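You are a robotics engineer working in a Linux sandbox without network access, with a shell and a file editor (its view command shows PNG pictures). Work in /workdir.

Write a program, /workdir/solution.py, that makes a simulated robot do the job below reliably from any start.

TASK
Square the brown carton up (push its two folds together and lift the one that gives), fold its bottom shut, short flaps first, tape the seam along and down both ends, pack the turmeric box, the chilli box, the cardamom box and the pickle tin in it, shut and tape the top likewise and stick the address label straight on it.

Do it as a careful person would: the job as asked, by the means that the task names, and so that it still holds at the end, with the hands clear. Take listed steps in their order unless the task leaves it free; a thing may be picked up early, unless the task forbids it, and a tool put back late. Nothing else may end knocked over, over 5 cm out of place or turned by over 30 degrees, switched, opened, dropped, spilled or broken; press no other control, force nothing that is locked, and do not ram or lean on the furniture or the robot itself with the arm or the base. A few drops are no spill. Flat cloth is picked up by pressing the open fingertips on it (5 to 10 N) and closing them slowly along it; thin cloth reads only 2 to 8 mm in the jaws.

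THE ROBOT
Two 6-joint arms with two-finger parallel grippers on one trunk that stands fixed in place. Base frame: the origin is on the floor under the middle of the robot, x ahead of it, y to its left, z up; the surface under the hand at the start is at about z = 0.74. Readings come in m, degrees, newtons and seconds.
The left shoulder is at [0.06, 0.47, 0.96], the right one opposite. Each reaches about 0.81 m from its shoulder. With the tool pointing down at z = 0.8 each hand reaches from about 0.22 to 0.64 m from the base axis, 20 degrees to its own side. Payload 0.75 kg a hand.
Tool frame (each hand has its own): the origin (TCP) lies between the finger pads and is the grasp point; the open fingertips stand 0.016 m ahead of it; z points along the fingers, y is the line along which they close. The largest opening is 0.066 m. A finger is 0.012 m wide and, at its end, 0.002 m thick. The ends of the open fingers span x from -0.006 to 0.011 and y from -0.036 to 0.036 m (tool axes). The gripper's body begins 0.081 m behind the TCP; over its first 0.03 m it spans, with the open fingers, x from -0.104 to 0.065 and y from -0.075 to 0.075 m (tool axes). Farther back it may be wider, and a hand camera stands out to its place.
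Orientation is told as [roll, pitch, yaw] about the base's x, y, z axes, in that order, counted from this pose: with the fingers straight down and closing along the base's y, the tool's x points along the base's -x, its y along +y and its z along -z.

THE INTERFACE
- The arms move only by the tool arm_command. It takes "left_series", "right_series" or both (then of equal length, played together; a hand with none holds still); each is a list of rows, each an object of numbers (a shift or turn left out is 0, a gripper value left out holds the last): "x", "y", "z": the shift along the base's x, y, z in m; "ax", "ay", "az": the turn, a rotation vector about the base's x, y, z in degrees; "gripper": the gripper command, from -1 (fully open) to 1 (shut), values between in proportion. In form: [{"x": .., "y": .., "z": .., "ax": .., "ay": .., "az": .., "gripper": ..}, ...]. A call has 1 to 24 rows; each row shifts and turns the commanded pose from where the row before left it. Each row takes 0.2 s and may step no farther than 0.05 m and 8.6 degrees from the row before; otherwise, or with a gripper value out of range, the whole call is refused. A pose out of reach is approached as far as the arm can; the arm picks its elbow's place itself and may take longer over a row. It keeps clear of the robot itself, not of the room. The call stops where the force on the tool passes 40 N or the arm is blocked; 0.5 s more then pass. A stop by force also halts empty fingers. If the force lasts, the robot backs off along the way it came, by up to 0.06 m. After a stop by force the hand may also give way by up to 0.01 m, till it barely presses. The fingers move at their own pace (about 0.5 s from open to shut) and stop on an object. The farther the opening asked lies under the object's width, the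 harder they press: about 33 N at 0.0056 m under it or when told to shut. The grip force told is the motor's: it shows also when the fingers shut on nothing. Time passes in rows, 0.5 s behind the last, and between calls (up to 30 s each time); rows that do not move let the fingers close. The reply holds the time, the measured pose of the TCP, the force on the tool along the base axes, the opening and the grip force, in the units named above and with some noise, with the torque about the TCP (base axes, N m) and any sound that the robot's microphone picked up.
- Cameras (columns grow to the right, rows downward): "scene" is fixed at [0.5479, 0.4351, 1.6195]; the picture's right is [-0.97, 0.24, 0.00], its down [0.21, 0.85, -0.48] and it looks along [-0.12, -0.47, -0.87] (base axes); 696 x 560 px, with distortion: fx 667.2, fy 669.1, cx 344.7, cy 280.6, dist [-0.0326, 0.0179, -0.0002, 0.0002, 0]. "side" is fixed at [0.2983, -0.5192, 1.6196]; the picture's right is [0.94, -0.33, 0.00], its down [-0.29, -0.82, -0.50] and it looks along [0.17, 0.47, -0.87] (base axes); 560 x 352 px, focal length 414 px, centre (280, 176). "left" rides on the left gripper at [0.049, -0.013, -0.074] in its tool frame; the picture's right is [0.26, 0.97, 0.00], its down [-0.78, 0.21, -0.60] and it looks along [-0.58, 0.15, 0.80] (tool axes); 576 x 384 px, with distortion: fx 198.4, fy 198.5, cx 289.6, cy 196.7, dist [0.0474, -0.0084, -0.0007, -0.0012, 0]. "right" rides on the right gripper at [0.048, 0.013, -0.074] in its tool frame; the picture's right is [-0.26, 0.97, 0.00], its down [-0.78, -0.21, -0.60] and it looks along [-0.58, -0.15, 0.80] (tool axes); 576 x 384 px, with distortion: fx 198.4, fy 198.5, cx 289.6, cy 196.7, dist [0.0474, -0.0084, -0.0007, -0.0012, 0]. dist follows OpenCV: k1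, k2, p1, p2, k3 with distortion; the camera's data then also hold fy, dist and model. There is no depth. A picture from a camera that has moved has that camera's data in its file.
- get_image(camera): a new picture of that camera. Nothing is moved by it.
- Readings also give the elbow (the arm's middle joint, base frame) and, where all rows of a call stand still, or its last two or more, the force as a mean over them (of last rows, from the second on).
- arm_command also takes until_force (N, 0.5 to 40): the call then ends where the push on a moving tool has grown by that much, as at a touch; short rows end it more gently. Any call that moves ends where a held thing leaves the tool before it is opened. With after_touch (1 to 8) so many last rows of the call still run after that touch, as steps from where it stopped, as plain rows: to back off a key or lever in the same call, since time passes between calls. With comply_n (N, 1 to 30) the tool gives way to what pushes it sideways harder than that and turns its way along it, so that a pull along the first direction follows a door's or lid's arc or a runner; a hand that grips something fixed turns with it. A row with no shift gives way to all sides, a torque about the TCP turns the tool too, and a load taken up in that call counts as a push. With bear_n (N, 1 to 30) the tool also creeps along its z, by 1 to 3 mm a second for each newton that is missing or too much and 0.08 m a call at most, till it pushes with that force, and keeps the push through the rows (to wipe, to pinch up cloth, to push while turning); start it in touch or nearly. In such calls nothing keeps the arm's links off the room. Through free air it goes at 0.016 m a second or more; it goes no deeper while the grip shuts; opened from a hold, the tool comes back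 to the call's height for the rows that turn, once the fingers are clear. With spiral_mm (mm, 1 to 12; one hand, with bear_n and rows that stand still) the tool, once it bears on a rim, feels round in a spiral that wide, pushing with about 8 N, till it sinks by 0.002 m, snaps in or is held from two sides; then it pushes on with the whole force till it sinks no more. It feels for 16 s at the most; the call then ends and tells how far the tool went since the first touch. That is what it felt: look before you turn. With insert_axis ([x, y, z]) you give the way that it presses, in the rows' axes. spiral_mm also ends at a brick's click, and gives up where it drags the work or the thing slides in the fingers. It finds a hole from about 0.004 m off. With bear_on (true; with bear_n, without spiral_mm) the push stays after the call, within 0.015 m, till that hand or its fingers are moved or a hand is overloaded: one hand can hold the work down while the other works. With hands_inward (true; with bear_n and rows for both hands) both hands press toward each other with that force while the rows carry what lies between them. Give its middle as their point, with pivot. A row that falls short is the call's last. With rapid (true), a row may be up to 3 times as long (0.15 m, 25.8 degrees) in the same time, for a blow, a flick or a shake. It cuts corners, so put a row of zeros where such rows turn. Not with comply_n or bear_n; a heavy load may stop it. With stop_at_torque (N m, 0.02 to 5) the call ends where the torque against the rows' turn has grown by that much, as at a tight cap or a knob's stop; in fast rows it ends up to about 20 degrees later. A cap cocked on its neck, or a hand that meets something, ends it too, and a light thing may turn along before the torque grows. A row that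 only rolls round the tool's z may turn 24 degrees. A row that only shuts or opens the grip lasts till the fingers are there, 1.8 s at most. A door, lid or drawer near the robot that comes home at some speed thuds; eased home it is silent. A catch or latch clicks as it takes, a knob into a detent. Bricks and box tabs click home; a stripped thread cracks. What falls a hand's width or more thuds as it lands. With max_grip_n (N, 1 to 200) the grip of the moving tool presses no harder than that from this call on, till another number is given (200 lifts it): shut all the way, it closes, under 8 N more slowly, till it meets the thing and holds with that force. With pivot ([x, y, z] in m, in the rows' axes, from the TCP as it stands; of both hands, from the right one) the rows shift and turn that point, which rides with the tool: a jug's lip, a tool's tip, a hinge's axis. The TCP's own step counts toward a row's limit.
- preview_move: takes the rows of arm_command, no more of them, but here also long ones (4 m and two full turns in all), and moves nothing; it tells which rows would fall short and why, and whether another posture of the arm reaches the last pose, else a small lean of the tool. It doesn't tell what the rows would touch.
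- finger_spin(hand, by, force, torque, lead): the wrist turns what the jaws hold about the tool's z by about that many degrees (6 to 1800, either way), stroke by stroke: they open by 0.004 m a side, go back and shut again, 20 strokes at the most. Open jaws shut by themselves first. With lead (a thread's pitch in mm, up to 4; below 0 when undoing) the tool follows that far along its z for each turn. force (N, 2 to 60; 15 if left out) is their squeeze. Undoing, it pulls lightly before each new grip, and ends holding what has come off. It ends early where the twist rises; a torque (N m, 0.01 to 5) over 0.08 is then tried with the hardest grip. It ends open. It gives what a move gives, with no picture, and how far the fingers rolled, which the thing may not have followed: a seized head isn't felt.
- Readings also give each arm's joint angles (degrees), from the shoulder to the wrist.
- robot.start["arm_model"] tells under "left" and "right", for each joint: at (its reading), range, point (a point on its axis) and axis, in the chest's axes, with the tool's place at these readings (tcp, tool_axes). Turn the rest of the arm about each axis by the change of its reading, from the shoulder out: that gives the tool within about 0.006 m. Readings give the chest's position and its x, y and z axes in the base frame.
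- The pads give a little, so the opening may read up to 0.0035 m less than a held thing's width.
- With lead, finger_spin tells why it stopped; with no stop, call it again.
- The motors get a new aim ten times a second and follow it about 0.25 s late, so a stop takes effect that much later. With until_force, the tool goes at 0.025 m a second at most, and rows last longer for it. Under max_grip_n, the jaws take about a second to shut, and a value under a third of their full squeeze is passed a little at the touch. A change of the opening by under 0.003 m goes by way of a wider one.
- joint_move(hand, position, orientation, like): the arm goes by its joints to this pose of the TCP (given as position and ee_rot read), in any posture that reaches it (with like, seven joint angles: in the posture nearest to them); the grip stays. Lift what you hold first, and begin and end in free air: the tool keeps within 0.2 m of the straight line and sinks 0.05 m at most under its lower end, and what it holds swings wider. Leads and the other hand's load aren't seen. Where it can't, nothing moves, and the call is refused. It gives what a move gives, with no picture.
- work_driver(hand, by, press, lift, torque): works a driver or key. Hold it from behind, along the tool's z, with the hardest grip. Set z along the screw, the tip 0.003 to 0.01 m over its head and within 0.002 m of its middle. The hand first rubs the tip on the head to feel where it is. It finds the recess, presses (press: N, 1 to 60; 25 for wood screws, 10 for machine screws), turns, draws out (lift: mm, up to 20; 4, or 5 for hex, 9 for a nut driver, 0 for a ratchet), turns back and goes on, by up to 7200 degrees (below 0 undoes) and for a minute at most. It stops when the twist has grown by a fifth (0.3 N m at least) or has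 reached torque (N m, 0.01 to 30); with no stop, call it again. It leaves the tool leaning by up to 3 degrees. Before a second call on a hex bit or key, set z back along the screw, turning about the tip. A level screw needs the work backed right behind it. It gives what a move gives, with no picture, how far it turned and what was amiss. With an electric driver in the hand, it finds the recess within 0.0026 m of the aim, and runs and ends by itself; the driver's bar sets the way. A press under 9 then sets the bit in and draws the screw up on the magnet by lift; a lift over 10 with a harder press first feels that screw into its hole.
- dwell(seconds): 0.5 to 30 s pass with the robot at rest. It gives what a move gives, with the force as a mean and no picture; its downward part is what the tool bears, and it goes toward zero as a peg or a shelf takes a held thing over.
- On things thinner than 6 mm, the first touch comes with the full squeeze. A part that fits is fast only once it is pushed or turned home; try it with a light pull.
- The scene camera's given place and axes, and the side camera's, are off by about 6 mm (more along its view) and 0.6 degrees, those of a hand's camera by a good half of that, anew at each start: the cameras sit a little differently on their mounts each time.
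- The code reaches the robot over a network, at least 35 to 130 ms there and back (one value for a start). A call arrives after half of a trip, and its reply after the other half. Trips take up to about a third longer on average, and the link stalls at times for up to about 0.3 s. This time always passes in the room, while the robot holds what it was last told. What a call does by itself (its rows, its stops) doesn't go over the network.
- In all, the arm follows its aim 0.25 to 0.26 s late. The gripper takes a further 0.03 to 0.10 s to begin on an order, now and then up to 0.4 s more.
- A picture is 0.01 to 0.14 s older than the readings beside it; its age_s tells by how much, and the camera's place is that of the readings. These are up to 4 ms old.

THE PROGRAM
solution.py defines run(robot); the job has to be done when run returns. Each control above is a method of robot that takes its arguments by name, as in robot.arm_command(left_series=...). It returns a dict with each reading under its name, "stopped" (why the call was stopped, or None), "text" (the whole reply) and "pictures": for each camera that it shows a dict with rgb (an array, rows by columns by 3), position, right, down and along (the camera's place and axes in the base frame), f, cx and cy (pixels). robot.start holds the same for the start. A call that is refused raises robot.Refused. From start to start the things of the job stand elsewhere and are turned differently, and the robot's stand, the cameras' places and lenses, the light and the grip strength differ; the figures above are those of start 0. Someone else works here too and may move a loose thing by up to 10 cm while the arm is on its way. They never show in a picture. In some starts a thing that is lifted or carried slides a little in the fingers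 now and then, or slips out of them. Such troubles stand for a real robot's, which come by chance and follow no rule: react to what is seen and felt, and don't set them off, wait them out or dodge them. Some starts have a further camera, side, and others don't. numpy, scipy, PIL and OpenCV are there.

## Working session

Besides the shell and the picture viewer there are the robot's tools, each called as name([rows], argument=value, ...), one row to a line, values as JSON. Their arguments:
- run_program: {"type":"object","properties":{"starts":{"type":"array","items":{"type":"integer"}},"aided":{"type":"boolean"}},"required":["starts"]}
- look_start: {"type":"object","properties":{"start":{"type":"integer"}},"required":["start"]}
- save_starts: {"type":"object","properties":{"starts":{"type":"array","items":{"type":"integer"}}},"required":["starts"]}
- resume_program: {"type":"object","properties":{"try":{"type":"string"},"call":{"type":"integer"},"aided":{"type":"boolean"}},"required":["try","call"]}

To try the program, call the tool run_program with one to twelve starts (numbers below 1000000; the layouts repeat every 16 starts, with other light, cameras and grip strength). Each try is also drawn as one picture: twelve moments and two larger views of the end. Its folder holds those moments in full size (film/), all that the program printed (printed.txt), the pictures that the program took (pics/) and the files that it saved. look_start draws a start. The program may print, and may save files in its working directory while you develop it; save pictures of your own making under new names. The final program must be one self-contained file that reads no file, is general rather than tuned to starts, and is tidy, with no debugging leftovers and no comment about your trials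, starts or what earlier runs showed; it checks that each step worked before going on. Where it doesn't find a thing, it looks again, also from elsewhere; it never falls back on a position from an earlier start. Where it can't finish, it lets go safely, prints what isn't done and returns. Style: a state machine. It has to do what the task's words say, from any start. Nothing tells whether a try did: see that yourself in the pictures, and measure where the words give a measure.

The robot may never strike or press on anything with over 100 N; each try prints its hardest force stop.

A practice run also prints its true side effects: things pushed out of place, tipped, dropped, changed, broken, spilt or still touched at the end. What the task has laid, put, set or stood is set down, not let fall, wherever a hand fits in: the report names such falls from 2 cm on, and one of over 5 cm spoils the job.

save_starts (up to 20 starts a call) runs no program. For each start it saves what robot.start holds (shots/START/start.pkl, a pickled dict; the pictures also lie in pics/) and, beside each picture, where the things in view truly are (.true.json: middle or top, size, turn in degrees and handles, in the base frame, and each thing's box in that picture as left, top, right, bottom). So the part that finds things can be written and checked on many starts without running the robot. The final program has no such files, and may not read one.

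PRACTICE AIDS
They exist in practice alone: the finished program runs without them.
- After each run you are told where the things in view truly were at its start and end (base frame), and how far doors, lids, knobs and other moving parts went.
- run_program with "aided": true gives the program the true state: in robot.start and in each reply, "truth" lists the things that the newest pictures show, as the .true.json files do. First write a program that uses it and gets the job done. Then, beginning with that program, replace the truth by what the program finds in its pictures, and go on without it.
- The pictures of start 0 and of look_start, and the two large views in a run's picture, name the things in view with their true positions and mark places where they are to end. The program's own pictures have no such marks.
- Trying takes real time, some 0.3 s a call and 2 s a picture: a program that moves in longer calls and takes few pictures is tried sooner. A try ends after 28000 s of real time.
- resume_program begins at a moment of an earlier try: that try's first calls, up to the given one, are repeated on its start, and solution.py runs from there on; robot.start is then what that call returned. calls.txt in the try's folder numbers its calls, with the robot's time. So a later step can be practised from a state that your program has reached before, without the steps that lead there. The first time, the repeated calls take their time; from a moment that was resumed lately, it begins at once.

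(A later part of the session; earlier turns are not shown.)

```bash
cd /workdir && sed -n 331,600p src/60_job.py; cat src/70_states.py
```

```text
        self.see("carton")
        if c.flaps[2:].min() < 70:
            raise Trouble("the long flaps are not down")

    def turn_over(self):
        """Take the carton by its ends, roll it over in the air and stand it on its bottom for packing."""
        c = self.carton
        new = Carton(max(self.work_place.x, 0.44), -0.22, 0, c.table, upright=True)

        def plan(arm):
            goal, roll = partial(self.at_end, arm), 90 + arm.sign * 90
            first, last = c.at(0, 0, -0.068), new.at(0, 0, 0.068 - c.DEPTH)
            high, tilt = (c.foot + new.foot) / 2 + UP * 0.21, 66 - arm.sign * 11
            yield ([goal(first, c.along, tilt, roll, gap) for gap in (0.03, 1e-4, 0)]
                   + [goal(first + UP * 0.03, c.along, tilt + 5, roll)]
                   + [goal(high, new.along, 90, roll - rolled) for rolled in (0, 90, 180)]
                   + [goal(last + UP * up, new.along, 45 + up * 100, roll - 180, gap)
                      for up, gap in ((0.05, 0), (0, 0), (0, 0.02))])
        self.carry_carton(plan, new)


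# ---------------------------------------------------------------- the tape

class TapeWork(Bench):
    """Taking the tape gun, drawing it along the seam and putting it back."""
    HANGING = vec(10, -10, 105, -70, 70, 80), vec(0, -15, 115, -70, -30, 70)  # postures with its nose down

    @staticmethod
    def wrist_for_gun(q):
        return q[4] > 0 and q[5] > 0

    def gun_grips(self, gun):
        """Ways down to the gun's handle, and up again with its nose trailing on the table."""
        for aside in range(0, 25, 4):
            nose, place = heading(gun.yaw + aside), gun.frame.at(gun.GRIP)
            inwards = (self.right.shoulder - place) * vec(1, 1, 0)
            inwards -= unit(inwards) * 0.35
            path = [Goal(place + inwards * a / 50 + UP * (0.195 * sin(a) - 0.022 * (1 - cos(a))),
                         about_z(a / 3) @ tool_axes(-nose * sin(a) - UP * cos(a), nose)) for a in (0, 15, 30, 50)]
            yield [Goal(place + UP * 0.07, path[0].axes, 0.05)] + path + [Goal(path[-1].place + UP * 0.06)]

    def take_gun(self):
        body, arm, gun = self.body, self.right, self.things["gun"]
        arm.point = NONE
        path = self.reach_one("gun", arm, partial(self.gun_grips, gun), fitting=self.wrist_for_gun)
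        body.move(right=path[1], step=0.012)
        body.move(right=Goal(opening=0))
        if not 0.015 < arm.width < 0.03:
            raise Trouble("the tape gun is not in the jaws")
        self.gun_home = self.gun_home or replace(gun)
        jaws = gun.in_jaws(np.zeros(6))
        arm.hold(self.things.pop("gun"), gun.WEIGHT / 2, [(*jaws.at(ball[:3]), ball[3]) for ball in gun.BALLS])
        body.move(right=path[2:], step=0.02)
        arm.weight = gun.WEIGHT
        for q in self.HANGING:
            body.swing(arm, q)

    def put_gun_back(self):
        body, arm = self.body, self.right
        for q in self.HANGING[::-1] if arm.aim[4] < 0 else ():
            body.swing(arm, q)
        arm.point = NONE
        chosen = body.choose(arm, self.gun_grips(self.gun_home), "carton", self.wrist_for_gun)
        if not chosen:
            raise Trouble("the tape gun's place is out of reach")
        path, q = chosen
        body.swing(arm, plan_lines({arm: path}, {arm: q})[-1][arm][0])
        body.correct(arm)
        body.move(right=[goal.shifted(UP * 0.01) for goal in path[-2:0:-1]], step=0.015)
        arm.hold(None)
        self.things["gun"], self.gun_home = self.gun_home, None
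        body.move(right=path[1], step=0.004)
        body.move(right=Goal(opening=0.05))
        body.move(right=path[0], step=0.02)
        arm.point = FINGERTIP

    def see_gun_in_hand(self):
        """The gun's frame in tool axes."""
        gun, hand = self.right.held, self.right.hand
        found = fit(lambda values: gun.solids(hand.carrying(gun.in_jaws(values))), np.zeros(6),
                    (0.006, 0.001, 0.004, 1, 6, 1), self.eyes.look(*self.arms), (0.02, 0.015, 0.01, 0.005, 0.003))
        if found.support < 0.25 or self.right.width < 0.015:
            raise Trouble("the tape gun does not sit in the jaws")
        return gun.in_jaws(found.values)

    def draw_tape(self):
        """Roll up the right end, along the seam and down the left end, and cut; the left hand makes way."""
        body, c, jaws = self.body, self.carton, self.see_gun_in_hand()
        self.right.point = jaws.at(Gun.ROLLER)

        def roller(along, up, lean, push_along=0.0, push_up=0.0):
            nose = -UP * cos(lean) - c.along * sin(lean)
            axes = np.column_stack([nose, np.cross(-c.across, nose), -c.across])
            return Goal(c.at(along, 0, up), axes @ jaws.axes.T, None, c.along * push_along + UP * push_up)

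        def strokes():
            return ([roller(-0.165, -0.04, -8), roller(-0.136, -0.04, -8, 6), roller(-0.136, -0.008, -8, 6, 1),
                     roller(-0.134, 0.014, -8, 5, 1), roller(-0.125, 0.03, -8, 2), roller(-0.108, 0.03, -8),
                     roller(-0.106, 0.018, -8), roller(-0.1, 0.018, -8, 1, -7)],
                    [roller(-0.01, 0.018, -8, 1, -7), roller(0.09, 0.018, 0, 1, -7)],
                    [roller(0.124, 0.018, 5, 2, -7), roller(0.14, 0.02, 12, 2), roller(0.17, 0.02, 25),
                     roller(0.17, 0.004, 50), roller(0.152, -0.006, 52), roller(0.136, -0.008, 52, -6, -2),
                     roller(0.136, -0.032, 52, -6, -3)],
                    [roller(0.14, -0.036, 38), roller(0.16, -0.05, 14), roller(0.19, -0.055, 14), roller(0.195, 0.06, 20)])
        self.reach_one("carton", self.right, lambda: [sum(strokes(), [])])
        rising, along, falling, cutting = strokes()
        body.move(right=rising[1:5], step=0.005)
        body.move(right=rising[5:], step=0.005)
        if self.right.now.place[2] < c.rim + 0.006:
            raise Trouble("the roller slid off the edge")
        body.move(right=along[0], step=0.008)
        on = Goal(c.at(0.075, 0.064, 0.011))
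        aside = self.left.first_possible(
            [Goal(c.at(0.085, 0, 0.03)), Goal(c.at(0.1, 0.068, 0.035), leaning(-heading(c.yaw + slant), 63), 0.01),
             on.shifted(UP * 0.009), on.pushing(-UP * 10), Goal(c.at(0.06, 0.064, 0))] for slant in range(48, 75, 4))
        body.move(left=aside[:2])
        body.correct(self.left)
        body.move(left=aside[2:4], step=0.01)
        body.move(right=along[1], step=0.008)
        body.move(right=falling, step=0.006)
        body.move(right=cutting, step=0.012)
        c.flaps[:] = 90
        body.move(left=self.left.back(0.1))
        body.rest(self.left)

    def tape_gaps(self):
        """Look at both ends and the seam; gives the places that show bare card where the tape belongs."""
        c = self.carton
        for arm in self.arms:
            self.body.approach(arm, [[Goal(c.at(-arm.sign * 0.13, 0, 0.07), leaning(arm.sign * c.along, tilt), WIDE)]
                                     for tilt in (45, 35, 55)])
        views = self.eyes.look(*self.arms)
        if self.update("carton", views) is None or c.flaps[2:].min() < 78:
            raise Trouble("the tape does not hold the flaps")
        top, end = c.STEP + c.BOARD / 2, (c.LENGTH + c.BOARD) / 2
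        places = {"the right end": ([(-end, up) for up in np.linspace(-0.028, -0.006, 6)], -c.along),
                  "the left end": ([(end, up) for up in np.linspace(-0.028, -0.006, 6)], c.along),
                  "the seam": ([(along, top) for along in np.linspace(-0.11, 0.11, 18)], UP)}
        gaps = []
        for name, (spots, outwards) in places.items():
            points = np.array([[c.at(along, across, up) for across in (-0.05, -0.01, 0.01, 0.05)] for along, up in spots])
            deeper = np.array([view.deeper_brown(points, outwards) for view in views])
            if np.sum(np.fmax.reduce(deeper) < 0.07) > len(spots) / 6:
                gaps.append(name)
        return gaps


# ---------------------------------------------------------------- the label

class LabelWork(Bench):
    """Taking the label from the feeder and sticking it on the near top flap."""

    @staticmethod
    def label_grip(middle, yaw, skew, side, back, up):
        """The fingers, nearly level, on the free end of a label that lies flat at `middle`."""
        return Goal(middle - heading(yaw) * (0.043 + back) + UP * up,
                    tool_axes(heading(yaw + skew) * cos(15) - UP * sin(15), heading(yaw + skew + 90 * side)))

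    def label_spot(self, along=0.0):
        return self.carton.at(along, -0.041, Carton.STEP + Carton.BOARD / 2)

    def laying(self, hold):
        return [self.label_grip(self.label_spot(), self.carton.yaw - 90, *hold, back, up)
                for back, up in ((-0.011, 0.08), (-0.011, 0.048), (-0.005, 0.03), (-0.002, 0.016))]

    def take_label(self):
        """Gives how the hand holds it."""
        body, arm, feeder = self.body, self.left, self.things["feeder"]

        def plan(hold):
            way = [self.label_grip(feeder.foot + UP * feeder.HEIGHT, feeder.yaw, *hold, back, up)
                   for back, up in ((0.035, 0), (0, 0), (0.015, 0.012), (0.04, 0.07))]
            return [[way[0]._replace(opening=0.03)] + way[1:]]
        holds = [(skew, side) for skew in (0, -20, 20, -35) for side in (1, -1)]
        rooms = [arm.room_along(plan(hold)[0], self.obstacles("feeder", "table"), 0)
                 if body.choose(arm, [self.laying(hold)], "carton") else -1 for hold in holds]
        hold = holds[np.argmax(np.minimum(rooms, 0.008))]
        towards = heading(bearing(feeder.foot - arm.shoulder))
        self.reach_one("feeder", arm, lambda: [[Goal(feeder.foot + UP * 0.17 - towards * back, leaning(towards, 35), WIDE)]
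                                               for back in (0.04, 0.08)])
        path = body.approach(arm, plan(hold), "feeder")
        body.move(left=path[1], step=0.008)
        body.move(left=Goal(opening=0))
        body.move(left=path[2:], step=0.008)
        arm.hold("label", 0.0, (0, 0, 0.075, 0.04))
        return hold

    def see_label(self, root, yaw, spread):
        """Fit the label's shift, droop and turn about a point near its free end."""
        def build(values):
            axes = about_z(yaw + values[4]) @ about_y(values[3])
            return [("paper", Box(root + values[:3] + axes[:, 0] * 0.043, axes, Feeder.LABEL / 2))]
        return fit(build, np.zeros(5), spread, self.eyes.look(self.right), (0.03, 0.016, 0.008, 0.004))

    def stick_label(self, hold):
        """Lay it down, hold it with the right hand while the left lets go, and press it on; gives how askew it is."""
        body, c = self.body, self.carton

        def dab(along):
            on = Goal(self.label_spot(along), leaning(c.along, 15), 0.05)
            return [on.shifted(UP * 0.015), on, on.pushing(-UP * 8)]
        watching = Goal(self.label_spot(-0.06) + UP * 0.16, leaning(c.along, 35), WIDE)
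        body.approach(self.right, [[watching]])
        laying = self.reach_one("carton", self.left, lambda: [self.laying(hold)])
        seen = self.see_label(self.left.now.place, c.yaw - 90, (0.005, 0.005, 0.003, 15, 8))
        if seen.support < 0.3:
            raise Trouble("the label is not in the jaws")
        if seen.sure:
            laying = [Goal(goal.place - seen.values[:3] * vec(1, 1, 0), about_z(-seen.values[4]) @ goal.axes)
                      for goal in laying]
        body.move(left=laying, step=0.005)
        body.approach(self.right, [[dab(-0.03)[0].shifted(UP * 0.03)] + dab(-0.03)])
        body.move(right=dab(-0.03), step=0.008)
        self.left.hold(None)
        body.move(left=Goal(opening=0.012))
        body.move(left=self.left.by(c.along * 0.04), step=0.004)
        body.move(left=self.left.by(c.along * 0.05 + UP * 0.04))
        lifted = dab(-0.03)[0]
        for along in (-0.048, -0.012, 0.008, 0.028, 0.048):
            body.move(right=[lifted] + dab(along), step=0.01)
            lifted = dab(along)[0]
        body.move(right=[lifted, watching.shifted(-UP * 0.06)])
        body.rest(self.left)
        self.see("carton")
        seen = self.see_label(self.label_spot(0.043), c.yaw - 90, (0.015, 0.015, 0.001, 1, 10))
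        return abs(seen.values[4]) if seen.sure else None


# ---------------------------------------------------------------- the states

class Job(GoodsWork, CartonWork, TapeWork, LabelWork):
    """The state machine: each state does one step, checks it and gives the next state."""
    STEPS = ("square the carton", "shut and tape the bottom", "pack the goods", "shut and tape the top",
             "stick the label on straight")

    def __init__(self, robot):
        super().__init__(robot)
        self.done = 0  # of the steps
        self.grip = self.gun_home = None

    def find_things(self):
        self.survey()
        return self.make_room

    def park(self, goods, keep_out):
        """Put one of the goods where it is not in the way."""
        for good in sorted(goods, key=lambda g: -g.y):
            spots = sorted(self.free_spots(good), key=lambda pair: norm(pair[1].foot - good.foot) / 8 - min(pair[0], 0.035))
            if self.relocate(good, [spot for _, spot in spots if not self.in_the_way(spot, keep_out, 0.028)][:120]):
                return True
        return False

    def make_room(self):
        site, in_the_way = self.squaring_site()
        if in_the_way:
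            if not self.park(in_the_way, self.goods_keep_out(site)):
                raise Trouble("the %s cannot be moved out of the way" % in_the_way[0].name)
        elif site is not self.carton:
            self.body.rest(self.left)
            self.drag_flat(site)
        else:
            return self.square_up
        return self.make_room

    def square_up(self):
        self.open_flat()
        self.bend_square(40)
        return self.stand

    def stand(self):
        self.stand_up()
        return self.place_carton

    def place_carton(self):
        c, place = self.carton, self.work_place
        self.done = max(self.done, 1)
        if norm(c.foot - place.foot) < 0.016 and abs(c.yaw - place.yaw) < 5 and abs(c.corner - 90.5) < 3:
            return self.shut
        self.shift_carton(place)
        return self.place_carton

    def shut(self):
        self.fold_short_flaps()
        self.fold_long_flaps()
        return self.tape

    def hold_shut(self):
        c = self.carton
        self.body.rest(self.right)
        way = self.reach_one("carton", self.left, lambda: [[Goal(c.at(0.08, 0, up), leaning(-c.along, 42), WIDE)
                                                            for up in (0.06, -0.012)]])
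        self.body.move(left=way[1], step=0.008)
        return self.tape

    def tape(self):
        self.take_gun()
        self.draw_tape()
        self.put_gun_back()
        return self.check_tape

    def check_tape(self):
        gaps = self.tape_gaps()
        if gaps:
            print("No tape on %s." % " and ".join(gaps))
            return self.hold_shut
        self.done += 1
        return self.label if self.carton.upright else self.turn

    def turn(self):
        self.turn_over()
        self.body.rest(self.left)
        return self.pack

    def pack(self):
        """The two large boxes go to the left end, the other two goods to the middle."""
        goods, count = sorted(self.goods, key=lambda good: good.y), len(GOODS) - len(self.goods)
        if not goods:
            self.done = 3
            return self.place_carton
        due = [good for good in goods if good.size.max() > 0.08 and count < 2] or goods
        hold, along = (Hold(28, behind=0.015), 0.057) if count < 2 else (Hold(10), -0.012)
        turned = next(filter(None, (self.packing_grip(good, hold) for good in due)), None)
        if turned:
            self.body.rest(self.left)
            if self.lift_good(self.right, turned, hold):
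                self.put_inside(along, (-1) ** count)
        elif not self.hand_over(due, hold):
            keep_out = np.array([(self.carton.x - 0.03, 0.03, self.table.height, 0.05)]), due[0].boxes()
            if not self.park([good for good in goods if good is not due[0] and self.in_the_way(good, keep_out, 0.028)],
                             keep_out):
                raise Trouble("the %s cannot be taken" % due[0].name)
        return self.pack

    def label(self):
        askew = self.stick_label(self.take_label())
        if askew is not None and askew < 8:
            self.done = 5
        self.body.rest(self.right)
        return None

    def let_go(self):
        """Put down what the hands hold, and take them clear."""
        body = self.body
        for arm in self.arms[::-1]:
            held = arm.held
            if isinstance(held, Thing) and arm.width < 0.012:
                self.things[getattr(held, "name", "gun")] = replace(held, x=arm.hand.place[0], y=arm.hand.place[1])
            elif isinstance(held, Gun):
                away = unit((arm.now.place - self.carton.foot) * vec(1, 1, 0)) * 0.03
                body.move_one(arm, arm.first_possible([[arm.by(away), arm.by(away + UP * 0.1)], [Goal()]]), may_stop=True)
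                self.put_gun_back()
            elif isinstance(held, Good):
                body.move_one(arm, arm.first_possible([[arm.by(UP * up)] for up in (0.2, 0.1, 0)]), may_stop=True)
                self.put_down(arm, held)
            arm.hold(None)
            arm.point = FINGERTIP
            body.move_one(arm, Goal(arm.goal.place, None, min(arm.width + 0.02, WIDE)), may_stop=True)
            if np.abs(arm.aim - body.REST).max() > 10:
                body.move_one(arm, arm.first_possible([[arm.back(far)] for far in (0.07, 0.03, 0)]), step=0.015,
                              may_stop=True)
        body.rest(*self.arms)

    def recover(self):
        """Come clear, see how things stand, and go on from there."""
        self.let_go()
        if not self.things:
            return self.find_things
        self.look_round()
        c = self.carton
        if isinstance(c, Flat):
            return self.make_room
        for good in self.goods:
            if c.upright and c.patch()[1].distance(good.foot + UP * 0.02) < 0:
                del self.things[good.name]
        if self.done == 2:
            return self.pack if c.upright else self.turn
        if self.done == 4:
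            return self.label
        return self.check_tape if c.flaps[2:].min() > 78 else self.place_carton


def run(robot):
    job, visits = Job(robot), Counter()
    state = job.find_things
    while state:
        visits[state] += 1
        if visits[state] > (20 if state in (job.make_room, job.pack) else 8):
            break
        try:
            state = state()
        except (Trouble, robot.Refused) as trouble:
            print("Trouble in %s: %s." % (state.__name__, trouble))
            state = job.recover
    if state:
        try:
            job.let_go()
        except (Trouble, robot.Refused) as trouble:
            print("The hands are not clear: %s." % trouble)
    print("Not done: %s." % "; ".join(job.STEPS[job.done:]) if job.done < len(job.STEPS) else "The job is done.")
```

```bash
cd /workdir; cat dev/shim.py dev/tail.py dev/b.sh dev/J.py
```

```text
# ======================= DEV ONLY
import pickle, base64, json, time, traceback, sys, functools
np.set_printoptions(precision=4, suppress=True, linewidth=170)
LOG = open('log.txt', 'w'); CALL0 = 0; JOB = None; STOP = lambda job, name, n: False
def log(*a): print(*a, file=LOG); LOG.flush()
def mm(v): return '(' + ' '.join('%d' % round(x * 1000) for x in v) + ')'
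def ii(v): return '[' + ' '.join('%d' % round(x) for x in v) + ']'
class Rec:
    def __init__(s, r): s._r = r; s.start = r.start; s.Refused = r.Refused; s.n = 0; s.truth = {}; s.last = r.start
    def __getattr__(s, n):
        def f(**k):
            t0 = s.last.get('t', 0); o = getattr(s._r, n)(**k); s.n += 1
            if 'left_position' in o: s.last = o
            rows = len(k.get('left_series') or k.get('right_series') or [])
            if o.get('stopped') or (rows and o['t'] - t0 < .2 * rows): log('  !!', n, s.n + CALL0, o.get('t'), str(o.get('stopped'))[:150], '|', '' if o.get('stopped') else o['text'][-350:].replace('\n', ' '))
            if o.get('heard'): log('  heard', s.n + CALL0, str(o['heard'])[:200])
            for t in o.get('truth') or []: s.truth[t['name']] = t
            if n == 'get_image' and 'DRY' not in globals():
                with open('shots.pkl', 'ab') as fh: pickle.dump(dict(call=s.n + CALL0, camera=k['camera'], pic={a: (cv2.imencode('.png', b)[1] if a == 'rgb' else b) for a, b in o['pictures'][k['camera']].items()}, truth=o.get('truth'), read={a: b for a, b in s.last.items() if 'joint' in a or 'width' in a or a == 't'}), fh)
            return o
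        return f
def call(): return JOB.body.robot.n + CALL0
def brief(t):
    return '%s %s yaw %.1f' % (type(t).__name__, mm(t.foot[:2]), t.yaw) + (' corner %.1f flaps %s' % (t.corner, ii(t.flaps)) if isinstance(t, Carton) else ' corner %.1f' % t.corner if isinstance(t, Tube) else '')
def true_text(name):
    th = JOB.body.robot.truth; s = ''
    if name == 'carton':
        for n in sorted(th):
            if 'now' in th[n] and 'carton' in n and ('wall' not in n or 'left' in n) and abs(th[n]['now']) > 2: s += ' %s=%d' % (''.join(w[0] for w in n.split()[2:]), th[n]['now'])
    t = th.get({'carton': 'brown carton', 'gun': 'red tape gun', 'feeder': 'address label'}.get(name, name))
    JOB.body.robot.truth = {}
    return (' | true %s y%s t%s' % (mm(t['centre']), t.get('yaw'), t.get('tilt')) if t else '') + s
def patch(cls, name):
    def deco(f):
        old = getattr(cls, name)
        @functools.wraps(old)
        def new(self, *a, **k): return f(lambda: old(self, *a, **k), self, *a, **k)
        setattr(cls, name, new)
    return deco
def caller():
    return next((f'{f.name}:{f.lineno}' for f in traceback.extract_stack()[::-1] if f.name not in ('caller', 'new', '_', '<lambda>', 'move', 'move_one', 'move_both', 'reach', 'reach_one', 'reach_both', '<dictcomp>', 'see', 'approach', '<listcomp>')), '')
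@patch(Body, 'move')
def _(do, b, left=None, right=None, **k):
    who = caller()
    try: return do()
    finally:
        if not who.startswith('correct'):
            log('   m', call(), who, *['| %s %s e%s F%s w%.1f q5=%d' % (a.name[0], mm(a.now.place), mm(a.now.place - a.goal.place), ii(b.robot.last[a.name + '_ft_force']), a.width * 1000, a.reading[4]) for a, p in zip(b.arms, (left, right)) if p is not None])
@patch(Body, 'approach')
def _(do, b, arm, *a, **k):
    t = b.time; r = do(); log('   a', call(), caller(), arm.name[0], mm(arm.now.place), 'e' + mm(arm.now.place - arm.goal.place), ii(arm.reading), '%.1fs' % (b.time - t)); return r
@patch(Eyes, 'search')
def _(do, e, thing, *a, **k):
    t = time.process_time(); seen, f = do(); e.last = 'sup %.2f n %d doubt %s cpu %.1f' % (f.support, f.count, mm(f.doubt[:2] * 10), time.process_time() - t); e.seen = seen
    if JOB and not JOB.things: log('  found', getattr(seen, 'name', ''), brief(seen), e.last)
    return seen, f
@patch(Bench, 'update')
def _(do, j, name, views):
    r = do(); log('  see', call(), name, 'NOT SURE' if r is None else 'moved %.1f' % (r * 1000), brief(j.eyes.seen), j.eyes.last, true_text(name)); return r
for _n in ('see_gun_in_hand', 'see_label', 'tape_gaps', 'squaring_site', 'take_label'):
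    @patch(Job, _n)
    def _(do, j, *a, _n=_n, **k):
        t = time.process_time(); r = do()
        log('  ' + _n, call(), {'see_gun_in_hand': lambda: (mm(r.at(Gun.ROLLER)), ii(rotvec(r.axes @ np.diag([1, -1, -1])))), 'squaring_site': lambda: (brief(r[0]), [g.name for g in r[1]])}.get(_n, lambda: r)(), 'cpu %.1f' % (time.process_time() - t)); return r
class _U(pickle.Unpickler):
    def find_class(s, m, n): return globals()[n] if n in globals() and not m.startswith(('numpy', 'builtins', 'collections', 'scipy')) else super().find_class(m, n)
class Halt(Exception): pass
SEEN = Counter()
for _n in [n for n in vars(Job) if callable(getattr(Job, n)) and n[0] != '_' and n not in ('park', 'let_go', 'see_gun_in_hand', 'see_label', 'tape_gaps', 'squaring_site', 'take_label')]:
    @patch(Job, _n)
    def _(do, j, _n=_n):
        global FIRST
        if FIRST: name, FIRST = FIRST, None; return getattr(j, name)
        r = j.body.robot; SEEN[_n] += 1; log('==', _n, 'call', call(), 't', j.body.time, 'cpu %.0f' % time.process_time())
        c = call(); j.body.robot = None; pickle.dump((c, j, {k: v for k, v in r.last.items() if k not in ('pictures', 'truth')}, _n), open('ck_%d.pkl' % c, 'wb')); j.body.robot = r
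        if STOP(j, _n, SEEN[_n]): raise Halt
        try: return do()
        except Exception as e: log('  XX', repr(e), [f'{f.name}:{f.lineno}' for f in traceback.extract_tb(e.__traceback__) if f.name not in ('new', '_', '<lambda>')]); raise
        finally:
            if _n == 'find_things': log('  table', mm(j.table), [a.offset.round(1) for a in j.arms], *['\n    %s %s' % (n, brief(t)) for n, t in j.things.items()])
FIRST = None; _run, _Job = run, Job
def run(robot):
    global CALL0, JOB, FIRST
    import io, types
    m = types.ModuleType(__name__); m.__dict__.update(globals()); sys.modules.setdefault(__name__, m); sys.modules[__name__].__dict__.update(globals())
    robot = Rec(robot)
    if 'left_position' not in robot.start: robot.start = robot.last = robot.dwell(seconds=.5)
    if robot.start['t'] > 1:
        q = lambda d: vec(*d['left_joint angles'], *d['right_joint angles'], d['t'] / 10)
        CALL0, JOB, _, FIRST = min((_U(io.BytesIO(base64.b64decode(v))).load() for v in RESUME), key=lambda a: norm(q(a[2]) - q(robot.start)))
        JOB.body.robot = robot; JOB.body.take(robot.start)
        for a in JOB.arms: a.__dict__ = dict(Arm(a.name).__dict__, **a.__dict__)
        robot.start = dict(robot.start, pictures={}); JOB.__dict__ = dict(Job(robot).__dict__, **JOB.__dict__)
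    else: JOB = Job(robot)
    Job.__new__ = lambda *a: JOB; Job.__init__ = lambda *a: None
    try: _run(robot)
    except Halt: print('halted')
    log('== END call', call(), 't', JOB.body.time)
_run = run
def run(robot): _run(Rec(robot))
#!/bin/bash
# b.sh 'python tail' [run_dir:call ...] : builds solution.py = src + shim + tail (+ embedded checkpoints)
cd /workdir; X=$1; shift; cat src/*.py dev/shim.py > solution.py; if [ -f "$X" ]; then cat $X; else echo "$X"; fi >> solution.py
python3 - "$@" >> solution.py <<'P'
import sys,base64
print('RESUME =',[base64.b64encode(open('/workdir/runs/%s/ck_%s.pkl'%tuple(a.split(':')),'rb').read()).decode() for a in sys.argv[1:]])
P
python3 -m py_compile solution.py
exec(open('/workdir/dev/V.py').read())
def job_of(s):
    class R: start=start_of(s); Refused=Exception
    global JOB
    JOB=j=Job(Rec(R)); j.things,j.table,off=_U(open('/workdir/dev/layouts.pkl','rb')).load()[s%16]
    for a,o in zip(j.arms,off): a.offset=o; a.aim=Body.REST
    return j
def ck(run,c=None):
    global JOB
    fs=sorted(glob.glob(f'/workdir/runs/{run}/ck_*.pkl'),key=lambda f:int(f.split('ck_')[1][:-4])); f=fs[-1] if c is None else f'/workdir/runs/{run}/ck_{c}.pkl'
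    JOB=j=_U(open(f,'rb')).load()[1]; return j
def views_of(run,j,a,b):
    o=[]
    for s in shots(run):
        if a<=s['call']<=b:
            for arm in j.arms: arm.reading=np.delete(np.asarray(s['read'][arm.name+'_joint angles'],float),2); arm.width=s['read'][arm.name+'_gripper_width']
            v=View(j.eyes.cameras[s['camera']],s['pic']); v.call=s['call']; v.truth={t['name']:t for t in s['truth'] or []}; o.append(v)
    return o
```

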